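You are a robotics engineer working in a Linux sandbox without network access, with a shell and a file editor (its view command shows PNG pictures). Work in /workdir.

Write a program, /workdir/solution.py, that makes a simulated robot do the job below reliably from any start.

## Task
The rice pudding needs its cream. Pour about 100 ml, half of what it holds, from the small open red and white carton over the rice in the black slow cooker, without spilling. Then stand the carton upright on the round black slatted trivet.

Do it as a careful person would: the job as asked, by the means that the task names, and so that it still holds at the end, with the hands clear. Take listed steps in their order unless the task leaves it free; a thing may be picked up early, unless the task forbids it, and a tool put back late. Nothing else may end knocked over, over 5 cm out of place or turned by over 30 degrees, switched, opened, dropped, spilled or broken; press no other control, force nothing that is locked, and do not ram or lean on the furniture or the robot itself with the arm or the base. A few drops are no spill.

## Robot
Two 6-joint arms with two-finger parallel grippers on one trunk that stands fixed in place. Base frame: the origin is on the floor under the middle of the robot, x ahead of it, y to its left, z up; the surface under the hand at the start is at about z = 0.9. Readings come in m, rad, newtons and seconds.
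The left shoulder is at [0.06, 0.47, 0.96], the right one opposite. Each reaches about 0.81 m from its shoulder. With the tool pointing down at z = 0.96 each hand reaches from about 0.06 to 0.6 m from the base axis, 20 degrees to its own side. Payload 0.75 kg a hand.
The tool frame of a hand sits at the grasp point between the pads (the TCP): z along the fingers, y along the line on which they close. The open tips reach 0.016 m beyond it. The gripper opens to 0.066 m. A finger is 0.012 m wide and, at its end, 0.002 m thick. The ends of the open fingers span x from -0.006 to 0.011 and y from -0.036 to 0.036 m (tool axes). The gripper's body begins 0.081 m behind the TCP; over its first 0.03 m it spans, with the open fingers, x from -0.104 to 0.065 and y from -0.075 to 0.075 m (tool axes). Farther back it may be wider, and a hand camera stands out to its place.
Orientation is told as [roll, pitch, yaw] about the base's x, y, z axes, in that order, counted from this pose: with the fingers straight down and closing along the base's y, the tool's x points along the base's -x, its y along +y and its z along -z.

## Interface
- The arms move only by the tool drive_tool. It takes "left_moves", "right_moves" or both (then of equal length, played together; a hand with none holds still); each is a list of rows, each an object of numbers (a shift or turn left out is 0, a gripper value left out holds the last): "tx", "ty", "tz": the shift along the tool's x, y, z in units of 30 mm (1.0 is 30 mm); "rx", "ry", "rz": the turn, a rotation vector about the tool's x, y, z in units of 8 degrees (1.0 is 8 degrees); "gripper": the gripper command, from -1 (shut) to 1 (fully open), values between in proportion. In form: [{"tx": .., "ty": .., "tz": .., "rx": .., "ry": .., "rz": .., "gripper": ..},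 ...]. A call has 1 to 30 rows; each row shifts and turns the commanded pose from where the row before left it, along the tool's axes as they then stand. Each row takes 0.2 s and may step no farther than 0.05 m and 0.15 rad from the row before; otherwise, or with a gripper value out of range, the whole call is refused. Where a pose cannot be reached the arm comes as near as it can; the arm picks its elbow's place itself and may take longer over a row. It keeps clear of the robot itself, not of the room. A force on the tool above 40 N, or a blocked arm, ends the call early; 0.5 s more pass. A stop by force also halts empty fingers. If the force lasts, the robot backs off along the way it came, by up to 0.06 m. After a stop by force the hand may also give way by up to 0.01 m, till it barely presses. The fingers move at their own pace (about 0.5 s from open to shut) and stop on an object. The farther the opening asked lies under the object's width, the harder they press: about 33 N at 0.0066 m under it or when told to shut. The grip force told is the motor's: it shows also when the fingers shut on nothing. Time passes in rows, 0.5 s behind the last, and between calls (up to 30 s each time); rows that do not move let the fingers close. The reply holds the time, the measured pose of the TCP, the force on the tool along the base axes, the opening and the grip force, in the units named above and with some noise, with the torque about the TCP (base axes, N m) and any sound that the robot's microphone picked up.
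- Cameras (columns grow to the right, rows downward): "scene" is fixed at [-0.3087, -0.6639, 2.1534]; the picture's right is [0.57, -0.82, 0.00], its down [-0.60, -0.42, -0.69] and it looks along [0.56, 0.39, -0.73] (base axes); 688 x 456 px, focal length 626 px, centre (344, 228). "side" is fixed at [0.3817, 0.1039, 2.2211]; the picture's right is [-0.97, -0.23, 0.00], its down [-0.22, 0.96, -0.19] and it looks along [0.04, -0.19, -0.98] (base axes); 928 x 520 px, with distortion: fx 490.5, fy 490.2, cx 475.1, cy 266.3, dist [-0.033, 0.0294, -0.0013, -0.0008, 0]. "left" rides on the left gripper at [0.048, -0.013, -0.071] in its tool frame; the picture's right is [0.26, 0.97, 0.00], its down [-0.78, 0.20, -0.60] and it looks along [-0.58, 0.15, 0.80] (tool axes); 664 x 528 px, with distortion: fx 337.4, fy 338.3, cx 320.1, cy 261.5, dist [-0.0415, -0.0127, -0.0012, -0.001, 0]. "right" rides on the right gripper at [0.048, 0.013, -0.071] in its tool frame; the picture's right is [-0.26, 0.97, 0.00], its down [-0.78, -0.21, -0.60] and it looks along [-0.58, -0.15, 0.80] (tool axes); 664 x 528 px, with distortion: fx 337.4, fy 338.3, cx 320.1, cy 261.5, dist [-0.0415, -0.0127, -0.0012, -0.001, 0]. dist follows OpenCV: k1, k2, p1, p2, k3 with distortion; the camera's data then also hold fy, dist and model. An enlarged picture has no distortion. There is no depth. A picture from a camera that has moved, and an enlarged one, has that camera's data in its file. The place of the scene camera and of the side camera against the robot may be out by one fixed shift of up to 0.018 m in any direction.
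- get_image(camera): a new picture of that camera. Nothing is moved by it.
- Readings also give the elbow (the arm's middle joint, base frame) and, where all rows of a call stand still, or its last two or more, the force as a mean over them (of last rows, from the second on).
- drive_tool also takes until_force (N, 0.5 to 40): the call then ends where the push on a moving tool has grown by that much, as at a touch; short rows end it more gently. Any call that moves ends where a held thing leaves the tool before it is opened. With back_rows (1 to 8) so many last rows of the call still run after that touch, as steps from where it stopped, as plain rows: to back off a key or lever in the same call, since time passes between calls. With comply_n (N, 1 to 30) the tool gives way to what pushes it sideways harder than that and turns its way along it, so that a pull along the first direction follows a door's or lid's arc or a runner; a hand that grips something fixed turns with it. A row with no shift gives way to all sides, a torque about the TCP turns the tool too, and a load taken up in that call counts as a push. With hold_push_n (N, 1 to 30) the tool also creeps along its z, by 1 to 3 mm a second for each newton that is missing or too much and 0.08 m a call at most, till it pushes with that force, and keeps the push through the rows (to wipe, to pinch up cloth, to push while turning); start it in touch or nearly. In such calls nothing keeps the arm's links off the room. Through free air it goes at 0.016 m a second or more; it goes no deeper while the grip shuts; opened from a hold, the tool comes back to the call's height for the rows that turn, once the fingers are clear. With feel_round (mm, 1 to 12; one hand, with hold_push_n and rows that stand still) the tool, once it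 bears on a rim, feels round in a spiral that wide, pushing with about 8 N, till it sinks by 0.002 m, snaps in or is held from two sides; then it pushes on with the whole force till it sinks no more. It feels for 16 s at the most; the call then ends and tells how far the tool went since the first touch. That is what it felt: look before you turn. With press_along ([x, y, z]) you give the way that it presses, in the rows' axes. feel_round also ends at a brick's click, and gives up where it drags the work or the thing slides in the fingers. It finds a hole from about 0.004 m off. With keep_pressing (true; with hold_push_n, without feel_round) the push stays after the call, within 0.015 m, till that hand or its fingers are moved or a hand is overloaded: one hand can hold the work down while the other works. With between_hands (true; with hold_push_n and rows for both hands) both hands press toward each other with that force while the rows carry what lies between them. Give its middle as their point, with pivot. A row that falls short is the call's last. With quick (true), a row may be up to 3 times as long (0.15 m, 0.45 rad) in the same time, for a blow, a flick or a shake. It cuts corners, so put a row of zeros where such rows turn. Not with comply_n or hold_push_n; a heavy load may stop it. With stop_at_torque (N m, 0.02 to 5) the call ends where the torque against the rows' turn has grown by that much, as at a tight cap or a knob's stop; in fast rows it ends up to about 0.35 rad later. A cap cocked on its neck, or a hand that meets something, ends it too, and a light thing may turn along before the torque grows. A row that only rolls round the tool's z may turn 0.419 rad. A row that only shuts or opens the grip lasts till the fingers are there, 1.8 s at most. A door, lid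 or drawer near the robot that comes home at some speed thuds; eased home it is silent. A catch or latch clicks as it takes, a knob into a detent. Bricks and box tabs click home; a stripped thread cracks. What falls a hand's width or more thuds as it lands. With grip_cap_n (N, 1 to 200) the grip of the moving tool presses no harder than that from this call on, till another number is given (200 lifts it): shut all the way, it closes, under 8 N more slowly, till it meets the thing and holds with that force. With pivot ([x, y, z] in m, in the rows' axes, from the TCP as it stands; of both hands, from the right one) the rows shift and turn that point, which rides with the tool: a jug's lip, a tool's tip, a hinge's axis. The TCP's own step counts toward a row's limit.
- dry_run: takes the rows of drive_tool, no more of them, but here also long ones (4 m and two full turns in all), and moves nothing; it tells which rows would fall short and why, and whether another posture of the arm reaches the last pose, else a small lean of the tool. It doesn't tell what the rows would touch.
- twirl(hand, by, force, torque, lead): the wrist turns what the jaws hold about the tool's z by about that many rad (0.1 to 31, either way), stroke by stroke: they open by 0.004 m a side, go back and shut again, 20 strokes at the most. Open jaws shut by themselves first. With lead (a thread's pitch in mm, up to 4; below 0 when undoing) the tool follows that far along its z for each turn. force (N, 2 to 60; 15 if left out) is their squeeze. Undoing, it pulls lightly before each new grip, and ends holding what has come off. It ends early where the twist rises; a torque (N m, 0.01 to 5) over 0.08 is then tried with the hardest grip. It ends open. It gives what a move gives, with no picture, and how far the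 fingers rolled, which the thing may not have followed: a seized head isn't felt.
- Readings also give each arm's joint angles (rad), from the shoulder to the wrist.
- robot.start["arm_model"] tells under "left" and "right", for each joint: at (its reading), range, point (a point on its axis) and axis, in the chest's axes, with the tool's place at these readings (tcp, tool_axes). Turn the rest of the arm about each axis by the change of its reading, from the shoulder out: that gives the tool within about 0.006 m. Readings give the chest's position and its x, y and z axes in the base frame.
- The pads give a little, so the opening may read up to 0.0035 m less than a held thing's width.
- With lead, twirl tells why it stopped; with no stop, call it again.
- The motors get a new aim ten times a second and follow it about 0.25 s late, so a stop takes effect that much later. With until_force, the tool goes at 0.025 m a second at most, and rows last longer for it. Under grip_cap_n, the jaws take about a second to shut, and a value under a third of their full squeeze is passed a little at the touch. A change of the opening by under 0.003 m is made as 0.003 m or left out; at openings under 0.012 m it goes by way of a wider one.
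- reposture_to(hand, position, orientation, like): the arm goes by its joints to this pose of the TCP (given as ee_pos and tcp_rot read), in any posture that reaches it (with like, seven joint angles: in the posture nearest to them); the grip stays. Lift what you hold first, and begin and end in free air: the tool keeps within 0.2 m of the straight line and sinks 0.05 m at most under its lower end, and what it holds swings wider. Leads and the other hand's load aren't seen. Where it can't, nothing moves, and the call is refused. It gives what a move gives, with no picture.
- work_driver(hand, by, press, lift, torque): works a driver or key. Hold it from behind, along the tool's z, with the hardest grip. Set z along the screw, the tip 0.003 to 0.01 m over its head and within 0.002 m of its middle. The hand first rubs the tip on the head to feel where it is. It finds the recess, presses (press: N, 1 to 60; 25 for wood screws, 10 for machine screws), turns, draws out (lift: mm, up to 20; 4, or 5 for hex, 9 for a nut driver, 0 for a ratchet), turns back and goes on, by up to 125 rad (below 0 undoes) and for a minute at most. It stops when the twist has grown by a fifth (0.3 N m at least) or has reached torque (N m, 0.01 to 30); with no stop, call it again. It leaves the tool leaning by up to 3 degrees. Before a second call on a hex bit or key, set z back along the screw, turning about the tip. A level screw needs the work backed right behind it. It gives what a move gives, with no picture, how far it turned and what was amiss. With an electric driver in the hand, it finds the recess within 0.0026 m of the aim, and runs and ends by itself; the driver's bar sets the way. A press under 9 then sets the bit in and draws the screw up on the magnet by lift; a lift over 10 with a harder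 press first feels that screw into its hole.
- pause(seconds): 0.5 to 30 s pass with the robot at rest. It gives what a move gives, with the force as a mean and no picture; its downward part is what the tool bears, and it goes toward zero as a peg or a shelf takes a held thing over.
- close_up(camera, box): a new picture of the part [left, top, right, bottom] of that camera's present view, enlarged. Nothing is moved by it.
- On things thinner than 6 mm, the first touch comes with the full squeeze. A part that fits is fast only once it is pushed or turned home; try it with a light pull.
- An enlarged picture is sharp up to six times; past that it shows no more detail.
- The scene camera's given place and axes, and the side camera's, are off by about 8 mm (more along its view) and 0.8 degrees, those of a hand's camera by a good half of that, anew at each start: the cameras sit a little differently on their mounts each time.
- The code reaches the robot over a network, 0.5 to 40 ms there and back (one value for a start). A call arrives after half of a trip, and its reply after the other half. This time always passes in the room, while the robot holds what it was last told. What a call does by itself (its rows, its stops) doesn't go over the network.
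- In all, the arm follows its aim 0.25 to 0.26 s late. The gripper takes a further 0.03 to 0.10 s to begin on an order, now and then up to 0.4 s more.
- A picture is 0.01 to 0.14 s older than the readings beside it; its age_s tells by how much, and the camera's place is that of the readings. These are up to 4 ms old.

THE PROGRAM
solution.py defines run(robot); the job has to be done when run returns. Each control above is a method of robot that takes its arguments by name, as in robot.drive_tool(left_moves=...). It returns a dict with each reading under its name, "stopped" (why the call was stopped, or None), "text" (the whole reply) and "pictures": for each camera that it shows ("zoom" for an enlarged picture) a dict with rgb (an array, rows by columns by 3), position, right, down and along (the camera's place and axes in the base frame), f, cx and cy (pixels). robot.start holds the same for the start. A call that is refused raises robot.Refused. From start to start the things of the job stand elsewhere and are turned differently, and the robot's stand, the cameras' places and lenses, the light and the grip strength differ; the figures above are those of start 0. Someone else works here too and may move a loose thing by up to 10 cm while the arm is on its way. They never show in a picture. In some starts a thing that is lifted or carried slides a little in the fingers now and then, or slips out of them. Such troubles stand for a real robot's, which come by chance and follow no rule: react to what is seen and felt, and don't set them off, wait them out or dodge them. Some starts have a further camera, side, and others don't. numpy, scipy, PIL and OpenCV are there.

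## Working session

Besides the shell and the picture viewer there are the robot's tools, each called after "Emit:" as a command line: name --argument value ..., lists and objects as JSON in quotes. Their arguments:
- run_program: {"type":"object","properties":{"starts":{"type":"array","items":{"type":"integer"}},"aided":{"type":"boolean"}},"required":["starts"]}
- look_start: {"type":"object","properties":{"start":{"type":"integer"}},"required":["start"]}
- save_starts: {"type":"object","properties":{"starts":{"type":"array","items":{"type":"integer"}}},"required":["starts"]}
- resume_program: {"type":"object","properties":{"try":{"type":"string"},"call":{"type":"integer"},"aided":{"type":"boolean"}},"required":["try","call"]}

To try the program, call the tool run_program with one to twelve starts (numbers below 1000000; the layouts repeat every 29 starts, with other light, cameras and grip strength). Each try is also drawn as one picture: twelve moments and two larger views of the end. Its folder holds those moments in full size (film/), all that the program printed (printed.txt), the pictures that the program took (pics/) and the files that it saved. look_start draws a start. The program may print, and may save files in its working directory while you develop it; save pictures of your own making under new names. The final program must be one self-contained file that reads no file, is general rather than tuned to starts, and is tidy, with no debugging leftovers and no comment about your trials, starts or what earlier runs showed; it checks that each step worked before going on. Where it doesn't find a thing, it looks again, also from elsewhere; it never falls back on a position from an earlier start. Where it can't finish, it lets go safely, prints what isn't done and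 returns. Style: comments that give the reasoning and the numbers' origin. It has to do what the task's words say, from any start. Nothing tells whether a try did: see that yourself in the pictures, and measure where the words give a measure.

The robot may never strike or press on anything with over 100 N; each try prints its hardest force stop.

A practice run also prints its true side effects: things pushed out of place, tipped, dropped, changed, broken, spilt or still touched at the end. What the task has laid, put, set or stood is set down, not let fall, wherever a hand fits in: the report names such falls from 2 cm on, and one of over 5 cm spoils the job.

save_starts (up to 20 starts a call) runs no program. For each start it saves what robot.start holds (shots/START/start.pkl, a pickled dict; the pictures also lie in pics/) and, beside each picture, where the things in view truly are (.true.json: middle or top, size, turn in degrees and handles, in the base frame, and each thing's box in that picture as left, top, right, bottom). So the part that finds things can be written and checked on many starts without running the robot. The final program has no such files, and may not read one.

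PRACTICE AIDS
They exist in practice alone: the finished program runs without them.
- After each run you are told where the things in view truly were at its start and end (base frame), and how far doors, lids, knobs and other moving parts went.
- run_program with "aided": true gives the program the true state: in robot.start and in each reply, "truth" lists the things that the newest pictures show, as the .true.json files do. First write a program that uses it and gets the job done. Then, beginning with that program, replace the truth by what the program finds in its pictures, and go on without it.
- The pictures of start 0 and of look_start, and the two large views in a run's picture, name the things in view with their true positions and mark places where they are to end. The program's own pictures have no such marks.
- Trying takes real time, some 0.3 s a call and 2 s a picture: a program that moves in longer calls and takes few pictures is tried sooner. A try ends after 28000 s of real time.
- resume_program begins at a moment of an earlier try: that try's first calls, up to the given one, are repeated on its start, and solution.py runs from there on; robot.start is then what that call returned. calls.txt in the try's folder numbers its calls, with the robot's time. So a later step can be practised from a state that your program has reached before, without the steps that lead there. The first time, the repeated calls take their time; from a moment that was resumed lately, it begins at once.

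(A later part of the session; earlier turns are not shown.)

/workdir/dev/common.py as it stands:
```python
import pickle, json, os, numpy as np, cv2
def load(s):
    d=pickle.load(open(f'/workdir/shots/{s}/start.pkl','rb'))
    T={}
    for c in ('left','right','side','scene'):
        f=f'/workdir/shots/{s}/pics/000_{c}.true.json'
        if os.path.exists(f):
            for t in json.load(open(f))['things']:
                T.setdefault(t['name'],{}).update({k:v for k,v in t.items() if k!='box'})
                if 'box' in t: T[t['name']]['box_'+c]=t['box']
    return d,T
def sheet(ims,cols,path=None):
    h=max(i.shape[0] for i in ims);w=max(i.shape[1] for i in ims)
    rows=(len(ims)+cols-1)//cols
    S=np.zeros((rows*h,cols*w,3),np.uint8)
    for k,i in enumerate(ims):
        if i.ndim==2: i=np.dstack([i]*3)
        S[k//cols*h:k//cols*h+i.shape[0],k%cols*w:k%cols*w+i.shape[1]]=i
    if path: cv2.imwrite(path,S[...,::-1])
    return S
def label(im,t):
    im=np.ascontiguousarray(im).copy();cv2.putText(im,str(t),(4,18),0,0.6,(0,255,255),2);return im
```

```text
truly, at the end (base frame, m): heavy cream carton middle [0.39, -0.05, 0.966], turned -90.0 degrees; stoneware crock middle [0.75, -0.35, 1.008], turned -90.0 degrees; trivet middle [0.374, 0.107, 0.909], turned 9.0 degrees; lid middle [0.33, -0.25, 0.905], turned -90.0 degrees; cinnamon sugar jar middle [0.594, -0.23, 0.981], turned -90.0 degrees; slow cooker dial middle [0.603, -0.35, 0.943], turned to 0.0 degrees (shut 0.0, open 180.0); salt shaker middle [0.566, -0.094, 0.935], turned -90.0 degrees; mesh strainer middle [0.57, 0.059, 1.018], turned -38.0 degrees; wooden spoon middle [0.702, -0.29, 1.042], turned -5.0 degrees; mixing bowl middle [0.611, 0.026, 0.974], turned -90.0 degrees; stoneware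 jug middle [0.62, -0.556, 0.993], turned 94.0 degrees; slow cooker middle [0.749, -0.35, 0.983], turned -90.0 degrees; cork stopper middle [0.747, -0.061, 0.974], turned -60.0 degrees
truly, parts that move: slow cooker dial turns from 0 (shut) to 180 (open) degrees: 0 at the start, 0 to 0 on the way, 0 at the end; top drawer slides from 0 (shut) to 465 (open) mm: 0 at the start, 0 to 0 on the way, 0 at the end; clear jar wire bail turns from 0 (shut) to 104 (open) degrees: 104 at the start, 104 to 104 on the way, 104 at the end
3.9] deg [-0.1  0.8  0.1] F [-17.6, -0.7, -12.0] [0.03, 0.3, 0.19] w 0.0661 0.2 None
      q [0.   0.19 1.07 0.42 1.01 2.65] qerr [-4. -5. 11.  2. 10. -3.]
t 25.2 cmd [0.274 0.107 1.2  ] err mm [-1.   1.  -3.2] deg [ 0.7 -0.1  0. ] F [0.0, 14.7, -11.2] [-0.26, 0.03, -0.33] w 0.0661 0.0 None
      q [ 1.4   0.06  1.27 -0.86  1.6  -1.86] qerr [ 3. -3. 14. -4.  2.  3.]
t 26.9 cmd [0.284 0.107 1.06 ] err mm [-1.3  0.9  3.5] deg [ 0.3 -0.   0.4] F [0.6, -1.3, 6.0] [0.22, 0.09, 0.34] w 0.0661 0.0 None
      q [ 1.41  0.07  1.78 -1.    1.28 -1.43] qerr [  4.  -1. -12.   5.  19.  -8.]
t 28.4 cmd [0.274 0.107 1.2  ] err mm [  0.2  -4.6 -11.3] deg [ 1.9 -0.3  0.1] F [1.3, 3.5, -8.0] [-0.2, -0.16, -0.23] w 0.0661 0.1 None
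      q [ 1.43  0.04  1.34 -0.95  1.57 -1.81] qerr [ 3. 23. 14. -9.  1.  4.]
t 31.4 cmd [ 0.39 -0.22  1.17] err mm [ 7.1  0.9 -8.7] deg [-0.9  0.9 -0.5] F [15.4, 3.8, 6.4] [-0.09, -0.25, -0.33] w 0.0661 0.0 None
      q [ 0.26 -0.06  1.56  0.93  1.4   1.78] qerr [  2.  26. -10. -12.  -6.   7.]
t 33.0 cmd [ 0.39 -0.15  1.06] err mm [-0.2 -2.2  3. ] deg [-0.7 -0.8  0. ] F [2.3, -0.2, 6.0] [0.01, 0.09, 0.35] w 0.0661 0.1 None
      q [0.39 0.07 1.91 1.34 1.08 1.29] qerr [ -2. -11.  -5. -21.  -2.   9.]
t 34.7 cmd [ 0.39  -0.115  1.015] err mm [ 0.3 -1.7  2.1] deg [-0.6 -0.6  0. ] F [1.0, -0.8, 5.4] [0.02, 0.11, 0.37] w 0.0661 0.1 None
      q [0.47 0.18 1.93 1.45 0.98 1.16] qerr [ -2.  -9.  -3. -18.  -5.   9.]
t 36.7 cmd [ 0.39 -0.25  1.17] err mm [  1.9   0.8 -13.5] deg [-0.3  1.6 -0.1] F [-0.7, 2.0, -9.3] [0.13, -0.14, -0.28] w 0.0661 0.1 None
      q [ 0.1  -0.09  1.73  1.19  1.45  1.55] qerr [ 3. 17. 22. -2. -8. -8.]
t 38.2 cmd [ 0.24 -0.02  1.15] err mm [-0.5  0.7 -6.7] deg [ 1.  -0.1  0. ] F [-0.6, 22.5, -10.9] [-0.2, 0.08, -0.25] w 0.0661 0.0 None
      q [ 1.54  0.51  0.81 -0.97  1.68 -1.79] qerr [ 1. -3. 30. -1. -4.  7.]
t 39.5 cmd [ 0.29 -0.05  1.06] err mm [-1.8  0.7 -1.6] deg [ 0.7  0.1 -0. ] F [-0.7, -2.9, 4.6] [0.17, 0.09, 0.31] w 0.0661 0.0 None
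      q [ 1.48  0.63  1.06 -1.2   1.45 -1.5 ] qerr [ 2.  2.  1.  3.  6. -7.]
t 41.2 cmd [ 0.325 -0.05   1.015] err mm [-1.9 -0.3 -0.9] deg [ 0.6 -0.   0.1] F [-0.1, -2.3, 5.5] [0.16, 0.1, 0.35] w 0.0661 0.1 None
      q [ 1.42  0.67  1.12 -1.22  1.35 -1.41] qerr [ 3.  7. -8.  1. 10. -8.]
t 43.0 cmd [0.27 0.05 1.15] err mm [  0.3  -7.5 -16.2] deg [ 1.9 -0.3  0. ] F [3.0, -17.2, 2.7] [-0.13, -0.09, -0.32] w 0.0661 0.1 None
      q [ 1.51  0.21  1.41 -1.19  1.5  -1.54] qerr [ 1. 39.  1. -7.  1.  8.]

start 26: the program ran to its end; ended at 37 s after 36 calls; force stops 0; side effects: none; picture: runs/007_start26/film.png
truly, at the start (base frame, m): heavy cream carton middle [0.39, -0.1, 0.966], turned -90.0 degrees; stoneware crock middle [0.75, -0.4, 1.008], turned -90.0 degrees; trivet middle [0.395, 0.228, 0.909], turned -86.0 degrees; lid middle [0.33, -0.3, 0.905], turned -90.0 degrees; measuring cup middle [0.62, 0.49, 0.926], turned -15.0 degrees; slow cooker dial middle [0.603, -0.4, 0.943], turned to 0.0 degrees (shut 0.0, open 180.0); stoneware jug middle [0.62, -0.606, 0.993], turned 94.0 degrees; cinnamon sugar jar middle [0.594, -0.28, 0.981], turned -90.0 degrees; sponge middle [0.6, 0.66, 0.916]; top drawer middle [0.495, 0.425, 0.778], slid to 0.0 (shut 0.0, open 0.465); wooden spoon middle [0.702, -0.34, 1.042], turned -5.0 degrees; spoon middle [0.61, 0.37, 0.909], turned 10.0 degrees
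truly, at the end (base frame, m): heavy cream carton middle [0.39, -0.1, 0.966], turned -90.0 degrees; stoneware crock middle [0.75, -0.4, 1.008], turned -90.0 degrees; trivet middle [0.395, 0.228, 0.909], turned -86.0 degrees; lid middle [0.33, -0.3, 0.905], turned -90.0 degrees; cinnamon sugar jar middle [0.594, -0.28, 0.981], turned -90.0 degrees; slow cooker dial middle [0.603, -0.4, 0.943], turned to 0.0 degrees (shut 0.0, open 180.0); wooden spoon middle [0.702, -0.34, 1.042], turned -5.0 degrees; salt shaker middle [0.566, -0.144, 0.935], turned -90.0 degrees; mesh strainer middle [0.57, 0.009, 1.018], turned -38.0 degrees; mixing bowl middle [0.611, -0.024, 0.974], turned -90.0 degrees; stoneware jug middle [0.62, -0.606, 0.993], turned 94.0 degrees; slow cooker middle [0.749, -0.4, 0.983], turned -90.0 degrees; cork stopper middle [0.747, -0.111, 0.974], turned -60.0 degrees
truly, parts that move: slow cooker dial turns from 0 (shut) to 180 (open) degrees: 0 at the start, 0 to 0 on the way, 0 at the end; top drawer slides from 0 (shut) to 465 (open) mm: 0 at the start, 0 to 0 on the way, 0 at the end; clear jar wire bail turns from 0 (shut) to 104 (open) degrees: 104 at the start, 104 to 104 on the way, 104 at the end
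42 0.47 1.35] err mm [ 4.   0.6 -4.1] deg [0.3 0.9 0.3] F [9.5, 2.3, 9.5] [0.0, 0.16, -0.05] w 0.033 0.1 None
      q [ 0.   -0.6   1.8  -0.    0.37  0.  ] qerr [  2.  11.  -2. -26.   6.  20.]
t 11.8 cmd [0.42 0.47 1.35] err mm [ 4.  -1.6 -4.4] deg [ 0.   0.9 -0.2] F [7.1, -2.1, 7.5] [0.08, 0.35, 0.04] w 0.0 22.8 None
      q [ 0.   -0.6   1.8  -0.    0.37  0.  ] qerr [ 2. 11. -2.  5.  6. -6.]
t 12.9 cmd [0.42 0.47 1.35] err mm [ 3.8 -0.2 -4.5] deg [0.3 0.9 0.1] F [8.9, 1.5, 10.0] [-0.04, 0.36, -0.02] w 0.066 0.0 None
      q [ 0.   -0.6   1.8  -0.    0.37  0.  ] qerr [ 2. 11. -0. -8.  6.  2.]
t 18.6 cmd [ 0.53 -0.46  1.27] err mm [-1.1 -0.3 -1.3] deg [-0.2  0.   0.2] F [-13.3, 3.8, -14.7] [-0.11, -0.37, -0.24] w 0.066 0.0 None
      q [-0.18 -0.02  1.17  0.54  1.19  2.53] qerr [-1. -4.  7.  0. -1. -5.]
t 19.9 cmd [ 0.61 -0.45  1.22] err mm [-2.2 -0.2 -3.2] deg [0.1 0.8 0.3] F [-16.9, 1.0, -10.6] [0.04, 0.45, 0.3] w 0.066 0.0 None
      q [-0.12  0.2   1.05  0.52  1.07  2.53] qerr [-2. -1.  4.  1. 13.  2.]
t 25.8 cmd [0.295 0.228 1.2  ] err mm [-2.   0.8 -3.3] deg [ 0.  -0.   0.3] F [-1.2, 10.2, -9.4] [-0.2, 0.04, -0.22] w 0.066 0.1 None
      q [ 1.24 -0.32  1.67 -0.82  1.47 -1.95] qerr [ 6. -5. 14. -4.  2. 15.]
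t 27.4 cmd [0.305 0.228 1.06 ] err mm [-1.2  0.4  3.4] deg [ 0.  -0.3  0. ] F [-3.0, -0.3, 6.3] [0.11, 0.07, 0.26] w 0.066 0.2 None
      q [ 1.25 -0.3   2.17 -1.03  1.14 -1.49] qerr [ 6. -7. -3. -2. 10. -3.]
t 29.0 cmd [0.295 0.228 1.2  ] err mm [-0.3 -3.2 -8.6] deg [ 1.8 -0.2 -0.1] F [1.5, 1.1, -7.0] [-0.13, -0.13, -0.17] w 0.066 0.0 None
      q [ 1.28 -0.34  1.74 -0.92  1.44 -1.88] qerr [  9.  14.  19. -13.   2.   6.]
t 31.9 cmd [ 0.39 -0.27  1.17] err mm [ 7.3 -2.4 -6.3] deg [-0.4  0.6 -0.7] F [14.0, 2.5, 5.2] [-0.09, -0.25, -0.37] w 0.066 0.1 None
      q [ 0.11 -0.09  1.59  0.95  1.52  1.69] qerr [-6. 21. -5. -6. -7. -0.]
t 33.6 cmd [ 0.39 -0.2   1.06] err mm [ 0.3 -1.4  3.4] deg [-0.6 -0.5  0.3] F [2.4, -2.0, 6.2] [0.06, 0.15, 0.42] w 0.066 0.0 None
      q [0.25 0.03 1.97 1.3  1.2  1.24] qerr [ -1.  -7. -13. -19.   6.  14.]
t 35.4 cmd [ 0.39  -0.165  1.015] err mm [ 0.4 -1.8  3.6] deg [-0.4 -0.6  0.2] F [2.7, -1.0, 5.9] [0.07, 0.18, 0.47] w 0.066 0.1 None
      q [0.35 0.13 2.01 1.4  1.09 1.12] qerr [ -2.  -8.  -9. -16.   2.  10.]
t 37.4 cmd [ 0.39 -0.3   1.17] err mm [  3.6   0.3 -10.7] deg [-0.2  1.4 -0.1] F [0.1, 1.3, -7.9] [0.1, -0.2, -0.38] w 0.066 0.1 None
      q [-0.05 -0.09  1.73  1.19  1.59  1.49] qerr [ 3. 20. 11. -3. -6. -5.]
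```

```bash
cd /workdir/dev
cat >> common.py <<'E'
STARTS=[1,2,3,4,5,6,8,9,15,17,25,26]
def data(s,run='007'):
    st,D=pickle.load(open(f'/workdir/runs/{run}_start{s}/data.pkl','rb'));return st,{d['tag']:d for d in D}
E
python3 -c "
from common import *
st,D=data(3);print(list(D))
g=lambda im:(255*(im/255)**0.6).astype(np.uint8)
sheet([g(D[k]['pic']['rgb']) for k in ('right_wall1','right_wall0','right_wall-1','left_wall1','left_wall0','left_wall-1')],3,'a.png')
"
```

```text
['right_start', 'left_start', 'scene_heavy cream carton', 'scene_trivet', 'scene_stoneware crock', 'right_wall1', 'right_wall0', 'right_wall-1', 'left_wall1', 'left_wall0', 'left_wall-1', 'right_crock0', 'right_crock1', 'left_trivet0', 'left_trivet1', 'right_carton0', 'right_carton1', 'right_carton2', 'left_carton0', 'left_carton1', 'left_carton2', 'scene_end']
```

View /workdir/dev/a.png

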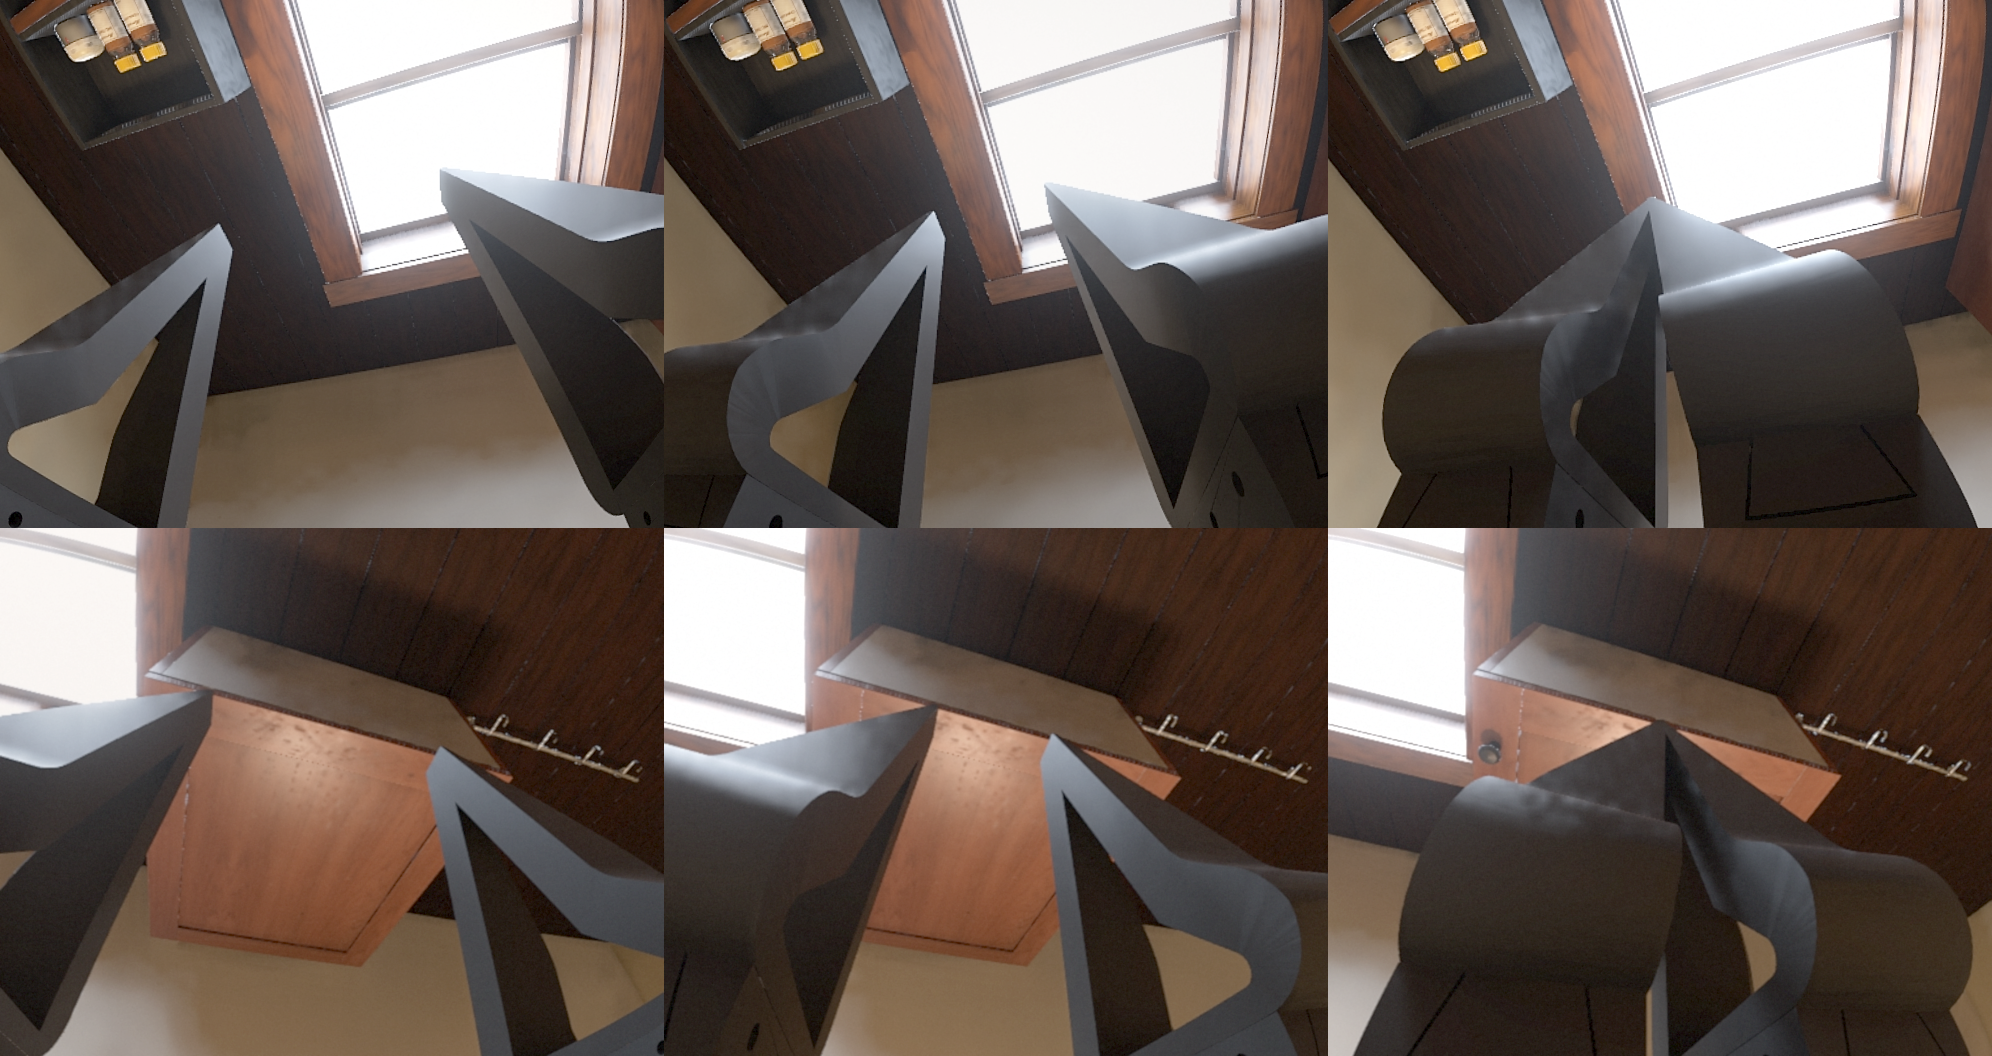

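```bash
cd /workdir; ls; ls dev runs; cat dev/common.py dev/base.py dev/kin.py dev/base2.py dev/mk.sh dev/fake.py
```

```text
dev
pics
runs
shots
solution.py
start0
dev:
a.png
b.png
base.py
base2.py
common.py
exp.py
fake.py
kin.py
mk.sh
t1.py
t2.py
t3.py

runs:
003_start0
004_start0
005_start0
006_start0
007_start1
007_start15
007_start17
007_start2
007_start25
007_start26
007_start3
007_start4
007_start5
007_start6
007_start8
007_start9
import pickle, json, os, numpy as np, cv2
def load(s):
    d=pickle.load(open(f'/workdir/shots/{s}/start.pkl','rb'))
    T={}
    for c in ('left','right','side','scene'):
        f=f'/workdir/shots/{s}/pics/000_{c}.true.json'
        if os.path.exists(f):
            for t in json.load(open(f))['things']:
                T.setdefault(t['name'],{}).update({k:v for k,v in t.items() if k!='box'})
                if 'box' in t: T[t['name']]['box_'+c]=t['box']
    return d,T
def sheet(ims,cols,path=None):
    h=max(i.shape[0] for i in ims);w=max(i.shape[1] for i in ims)
    rows=(len(ims)+cols-1)//cols
    S=np.zeros((rows*h,cols*w,3),np.uint8)
    for k,i in enumerate(ims):
        if i.ndim==2: i=np.dstack([i]*3)
        S[k//cols*h:k//cols*h+i.shape[0],k%cols*w:k%cols*w+i.shape[1]]=i
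    if path: cv2.imwrite(path,S[...,::-1])
    return S
def label(im,t):
    im=np.ascontiguousarray(im).copy();cv2.putText(im,str(t),(4,18),0,0.6,(0,255,255),2);return im
STARTS=[1,2,3,4,5,6,8,9,15,17,25,26]
def data(s,run='007'):
    st,D=pickle.load(open(f'/workdir/runs/{run}_start{s}/data.pkl','rb'));return st,{d['tag']:d for d in D}
import numpy as np, cv2, pickle
from scipy.spatial.transform import Rotation as Rot
R0=np.diag([-1.,1.,-1.])
def pose(r,h):
    return np.array(r[h+'_ee_pos']),Rot.from_euler('xyz',r[h+'_tcp_rot']).as_matrix()@R0
def proj(pic,P):
    d=np.atleast_2d(P)-pic['position']
    z=d@pic['along'];x=d@pic['right']/z;y=d@pic['down']/z
    if 'dist' in pic:
        k1,k2,p1,p2,k3=pic['dist'];r2=x*x+y*y;k=1+k1*r2+k2*r2*r2
        x,y=x*k+2*p1*x*y+p2*(r2+2*x*x),y*k+p1*(r2+2*y*y)+2*p2*x*y
    return np.c_[pic['cx']+pic['f']*x,pic['cy']+pic.get('fy',pic['f'])*y]
def toolR(az,pitch,roll=0):
    "tool z at azimuth az, pitch below horizontal; roll 0: tool x below"
    az,pitch,roll=np.radians([az,pitch,roll])
    z=np.array([np.cos(az)*np.cos(pitch),np.sin(az)*np.cos(pitch),-np.sin(pitch)])
    y=np.array([-np.sin(az),np.cos(az),0]);x=np.cross(y,z)
    return np.c_[x,y,z]@Rot.from_rotvec([0,0,roll]).as_matrix()
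class Arm:
    def __init__(s,robot,h):
        s.robot=robot;s.h=h;s.p,s.R=pose(robot.start,h);s.g=1;s.r=robot.start
    def rows(s,way,g=None):
        out=[];p,R=s.p,s.R
        for q,Q in way:
            t=R.T@(q-p)/0.03;w=Rot.from_matrix(R.T@Q).as_rotvec()/np.radians(8)
            row=dict(zip(('tx','ty','tz','rx','ry','rz'),map(float,np.r_[t,w])))
            if g is not None: row['gripper']=g
            out.append(row);p,R=q,Q
        return out
    def line(s,p,R,v=0.03,w=0.1):
        p=np.array(p,float);rv=Rot.from_matrix(R@s.R.T).as_rotvec()
        n=int(max(1,np.ceil(np.linalg.norm(p-s.p)/v),np.ceil(np.linalg.norm(rv)/w)))
        return [(s.p+(p-s.p)*k/n,Rot.from_rotvec(rv*k/n).as_matrix()@s.R) for k in range(1,n+1)]
    def follow(s,way,g=None,**kw):
        for i in range(0,len(way),30):
            s.r=s.robot.drive_tool(**{s.h+'_moves':s.rows(way[i:i+30],g)},**kw)
            s.p,s.R=way[i:i+30][-1]
            p,R=pose(s.r,s.h)
            print('t',s.r['time'],'cmd',s.p.round(4),'err mm',((p-s.p)*1000).round(1),'deg',np.degrees(Rot.from_matrix(R@s.R.T).as_rotvec()).round(1),'F',s.r[s.h+'_ft_force'],s.r[s.h+'_torque'],'w',s.r[s.h+'_grip_width'],s.r[s.h+'_grasp_force'],s.r['stopped'])
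        return s.r
    def go(s,p,R,v=0.03,w=0.1,g=None,**kw):
        return s.follow(s.line(p,R,v,w),g,**kw)
from base import *
class Kin:
    def __init__(s,start,h):
        m=start['arm_model'][h];idx=[0,1,3,4,5,6];c=np.array(start['chest position'])
        s.at=np.array(m['at'])[idx];s.rng=np.array(m['range'])[idx]
        s.pt=np.array(m['point'])[idx]+c;s.ax=np.array(m['axis'])[idx];s.ax/=np.linalg.norm(s.ax,axis=1)[:,None]
        s.tcp=np.array(m['tcp'])+c;s.R=np.array(m['tool_axes']).T
    def fk(s,q):
        R=np.eye(3);t=np.zeros(3);P=[];A=[]
        for i in range(6):
            P.append(R@s.pt[i]+t);A.append(R@s.ax[i])
            Q=Rot.from_rotvec(s.ax[i]*(q[i]-s.at[i])).as_matrix()
            t=t+R@(s.pt[i]-Q@s.pt[i]);R=R@Q
        p=R@s.tcp+t;P=np.array(P);A=np.array(A)
        return p,R@s.R,np.r_[np.cross(A,p-P).T,A.T],P
    def ik(s,p,R,q):
        q=np.array(q,float)
        for _ in range(100):
            a,B,J,_=s.fk(q);e=np.r_[p-a,Rot.from_matrix(R@B.T).as_rotvec()]
            if np.linalg.norm(e)<1e-5: break
            d=np.linalg.solve(J.T@J+1e-4*np.eye(6),J.T@e);d*=min(1,0.3/np.abs(d).max())
            q=np.clip(q+d,s.rng[:,0],s.rng[:,1])
        return q,np.linalg.norm(e[:3]),np.linalg.norm(e[3:])
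Q6=[0,1,3,4,5,6]
class Arm2(Arm):
    def __init__(s,robot,h):
        super().__init__(robot,h);s.k=Kin(robot.start,h);s.q=np.array(robot.start[h+'_joint angles'])[Q6]
    def follow(s,way,g=None,**kw):
        for p,R in way:
            q,e,f=s.k.ik(p,R,s.q)
            assert e<1e-3 and f<1e-3 and np.abs(q-s.q).max()<0.6,(p,q,s.q,e,f)
            s.q=q
        r=super().follow(way,g,**kw)
        qm=np.array(r[s.h+'_joint angles'])[Q6]
        print('      q',s.q.round(2),'qerr',((qm-s.q)*1000).round(0))
        assert not r['stopped']
        return r
    def joints(s,p,R,seed,v=0.04,w=0.13):
        q,e,f=s.k.ik(np.array(p,float),R,seed);assert e<1e-3 and f<1e-3,(q,e,f)
        for n in range(1,200):
            way=[s.k.fk(s.q+(q-s.q)*i/n)[:2] for i in range(0,n+1)]
            if all(np.linalg.norm(a[0]-b[0])<v and Rot.from_matrix(a[1].T@b[1]).magnitude()<w for a,b in zip(way,way[1:])):break
        return s.follow(way[1:])
def zoom(robot,pic,cam,P,half):
    u,v=proj(pic,P)[0];h=half*pic['f']/((np.array(P)-pic['position'])@pic['along'])
    H,W=pic['rgb'].shape[:2];w=h*W/H
    return robot.close_up(camera=cam,box=[int(max(0,u-w)),int(max(0,v-h)),int(min(W,u+w)),int(min(H,v+h))])
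def aim(a,eye,target,up):
    "tool pose that puts the hand camera at eye, looking at target, picture's top toward up"
    pic=a.robot.start['pictures'][a.h];p,R=pose(a.robot.start,a.h)
    C=R.T@np.c_[pic['right'],pic['down'],pic['along']];c=R.T@(pic['position']-p)
    z=np.array(target,float)-eye;z/=np.linalg.norm(z);x=np.cross(z,up);x/=np.linalg.norm(x)
    Q=Rot.from_matrix(np.c_[x,np.cross(z,x),z]@C.T).as_matrix()
    return np.array(eye)-Q@c,Q
cd /workdir/dev; (cat base.py; tail -n +2 kin.py; cat base2.py $1) > ../solution.py
import sys;sys.path.insert(0,'/workdir')
from common import *
import solution as S
from base import *
class F:
    def __init__(s,n):s.start,s.T=load(n);s.r=dict(s.start);s.r['truth']=list(s.T.values());s.start['truth']=s.r['truth'];s.r['pictures']['zoom']=s.r['pictures']['scene']
    def drive_tool(s,**k):
        for h in('left','right'):
            p,R=pose(s.r,h)
            for w in k.get(h+'_moves',[]):
                p=p+R@[w['tx'],w['ty'],w['tz']]*.03;R=R@Rot.from_rotvec(np.radians(8)*np.array([w['rx'],w['ry'],w['rz']])).as_matrix()
            s.r[h+'_ee_pos']=p;s.r[h+'_tcp_rot']=Rot.from_matrix(R@R0).as_euler('xyz')
        return s.r
    def __getattr__(s,n):return lambda **k:s.r
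import io,contextlib
try:
  with contextlib.redirect_stdout(io.StringIO()) as o: S.run(F(int(sys.argv[1]) if len(sys.argv)>1 else 0))
finally: print('\n'.join(x.split('qerr')[0] for x in o.getvalue().split('\n') if x.startswith('      q')))
```

```bash
cd /workdir; sed -n '/^def run/,$p' solution.py; ls runs/007_start1 runs/007_start1/pics | head -80
```

```text
def run(robot):
    a=Arm2(robot,'right');l=Arm2(robot,'left');D=[];T={t['name']:t for t in robot.start['truth']}
    def keep(tag,r,cam,arm=None):
        T.update({t['name']:t for t in r['truth']})
        D.append(dict(tag=tag,pic=r['pictures'][cam],r={k:v for k,v in arm.r.items() if k not in('pictures','truth')} if arm else None,T=dict(T)));return r['pictures'][cam]
    def shot(tag,arm): return keep(arm.h+'_'+tag,robot.get_image(camera=arm.h),arm.h,arm)
    C=lambda:np.array(T['heavy cream carton']['centre'])*[1,1,0]
    shot('start',a);shot('start',l)
    for n,h in(('heavy cream carton',.1),('trivet',.14),('stoneware crock',.22)):
        if n in T: keep('scene_'+n,zoom(robot,robot.start['pictures']['scene'],'scene',T[n]['centre'],h),'zoom')
    for arm,sg in((a,1),(l,-1)):
        arm.joints([0.42,-sg*0.47,1.35],toolR(0,0),[0,0,1.6,0,0,0])
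        shot('wall1',arm)
        for g in(0,-1):
            arm.go(arm.p,arm.R,g=g);shot('wall%d'%g,arm)
        arm.go(arm.p,arm.R,g=1)
    K=np.array(T['stoneware crock']['centre'])*[1,1,0]
    a.joints(K+[-0.22,-0.06,1.27],toolR(25,35,180),[0,0,1.6,0.6,0.8,2.4]);shot('crock0',a)
    a.go(K+[-0.14,-0.05,1.22],toolR(25,35,180));shot('crock1',a)
    Tv=np.array(T['trivet']['centre'])*[1,1,0]
    l.joints(Tv+[-0.1,0,1.2],toolR(0,40,180),[0.9,0,1.6,-1,1,-2]);shot('trivet0',l)
    l.go(Tv+[-0.09,0,1.06],toolR(0,35,180));shot('trivet1',l)
    l.go(Tv+[-0.1,0,1.2],toolR(0,35,180))
    G=toolR(90,22,180)
    a.go(C()+[0,-0.17,1.17],toolR(90,35,180));shot('carton0',a)
    a.go(C()+[0,-0.10,1.06],G);shot('carton1',a)
    a.go(C()+[0,-0.065,1.015],G,v=0.01);shot('carton2',a)
    a.go(C()+[0,-0.2,1.17],G)
    G=toolR(0,22,180)
    if C()[1]>-0.07:
        l.go(C()+[-0.15,0.03,1.15],toolR(0,35,180));shot('carton0',l)
        l.go(C()+[-0.10,0,1.06],G);shot('carton1',l)
        l.go(C()+[-0.065,0,1.015],G,v=0.01);shot('carton2',l)
        l.go(C()+[-0.12,0.1,1.15],G)
    keep('scene_end',robot.get_image(camera='scene'),'scene')
    pickle.dump((robot.start,D),open('data.pkl','wb'))
runs/007_start1:
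calls.txt
data.pkl
film
film.png
pics
printed.txt
solution.py

runs/007_start1/pics:
000_left.json
000_left.png
000_right.json
000_right.png
000_scene.json
000_scene.png
000_side.json
000_side.png
001_right.json
001_right.png
002_left.json
002_left.png
003_zoom.json
003_zoom.png
004_zoom.json
004_zoom.png
005_zoom.json
005_zoom.png
007_right.json
007_right.png
009_right.json
009_right.png
012_right.json
012_right.png
015_left.json
015_left.png
018_left.json
018_left.png
020_left.json
020_left.png
024_right.json
024_right.png
026_right.json
026_right.png
029_left.json
029_left.png
031_left.json
031_left.png
035_right.json
035_right.png
037_right.json
037_right.png
039_right.json
039_right.png
043_left.json
043_left.png
045_left.json
045_left.png
048_left.json
048_left.png
050_scene.json
050_scene.png
```

View /workdir/start0/pics/000_scene.png

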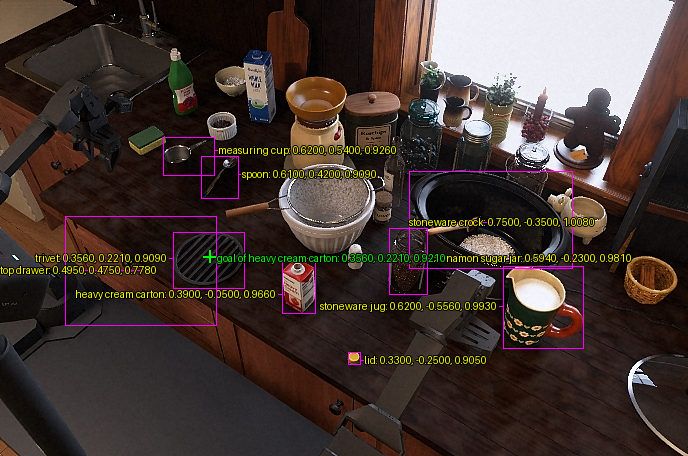

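```bash
cd /workdir/dev; cat > t4.py <<'E'
from common import *
ims=[]
for s in [1,3]:
    st,D=data(s)
    for t in ['right_carton0','right_carton1','right_carton2']:
        ims.append(label(D[t]['pic']['rgb'],f'{s} {t}'))
sheet(ims,3,'a.png')
st,D=data(1)
print({k:(v if not hasattr(v,'shape') or v.size<10 else v.shape) for k,v in D['right_carton2']['pic'].items()})
print(D['right_carton2']['T']['heavy cream carton'])
print(D['right_carton2']['r'])
E
python3 t4.py
```

```text
{'position': array([ 0.4034, -0.1147,  1.0872]), 'right': array([ 0.9686, -0.095 , -0.2299]), 'down': array([-0.1995, -0.8487, -0.4898]), 'along': array([-0.1485,  0.5203, -0.841 ]), 'f': 337.4, 'cx': 320.1, 'cy': 261.5, 'fy': 338.3, 'dist': array([-0.0415, -0.0127, -0.0012, -0.001 ,  0.    ]), 'model': 'radial', 'age_s': 0.047, 'rgb': (528, 664, 3)}
{'name': 'heavy cream carton', 'centre': [0.39, 0.0, 0.966], 'size': [0.057, 0.057, 0.133], 'yaw': -90.0, 'tilt': 0, 'foot_top_z': [0.9, 1.033]}
{'stopped': None, 'text': "time: 34.8\nleft_ee_pos: [0.2556, 0.2722, 1.1942]\nleft_tcp_rot: [-0.019, 0.963, 3.126]\nleft_ft_force: [0.4, 2.4, -4.6]\nleft_torque: [-0.15, -0.16, -0.18]\nleft_grip_width: 0.066\nleft_grasp_force: 0.0\nleft_joint angles: [1.414, -0.504, 0.0, 1.885, -0.948, 1.559, -1.826]\nleft_elbow: [0.045, 0.562, 1.251]\nright_ee_pos: [0.3908, -0.0679, 1.0147]\nright_tcp_rot: [0.021, 1.178, -1.548]\nright_ft_force: [1.2, -0.3, 4.7]\nright_torque: [-0.02, 0.1, 0.32]\nright_grip_width: 0.066\nright_grasp_force: 0.1\nright_joint angles: [0.581, 0.255, 0.0, 1.819, 1.456, 0.89, 1.218]\nright_elbow: [0.1711, -0.397, 1.2351]\nright joints allow a turn about the tool's z of: [1.745, -4.189]\nchest position: [0.0, 0.0, 0.9598]\nchest axes: [[1.0, 0.0, 0.0], [0.0, 1.0, 0.0], [0.0, 0.0, 1.0]]", 'time': 34.8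, 'left_ee_pos': [0.2556, 0.2722, 1.1942], 'left_tcp_rot': [-0.019, 0.963, 3.126], 'left_ft_force': [0.4, 2.4, -4.6], 'left_torque': [-0.15, -0.16, -0.18], 'left_grip_width': 0.066, 'left_grasp_force': 0.0, 'left_joint angles': [1.414, -0.504, 0.0, 1.885, -0.948, 1.559, -1.826], 'left_elbow': [0.045, 0.562, 1.251], 'right_ee_pos': [0.3908, -0.0679, 1.0147], 'right_tcp_rot': [0.021, 1.178, -1.548], 'right_ft_force': [1.2, -0.3, 4.7], 'right_torque': [-0.02, 0.1, 0.32], 'right_grip_width': 0.066, 'right_grasp_force': 0.1, 'right_joint angles': [0.581, 0.255, 0.0, 1.819, 1.456, 0.89, 1.218], 'right_elbow': [0.1711, -0.397, 1.2351], "right joints allow a turn about the tool's z of": [1.745, -4.189], 'chest position': [0.0, 0.0, 0.9598], 'chest axes': [[1.0, 0.0, 0.0], [0.0, 1.0, 0.0], [0.0, 0.0, 1.0]]}
```

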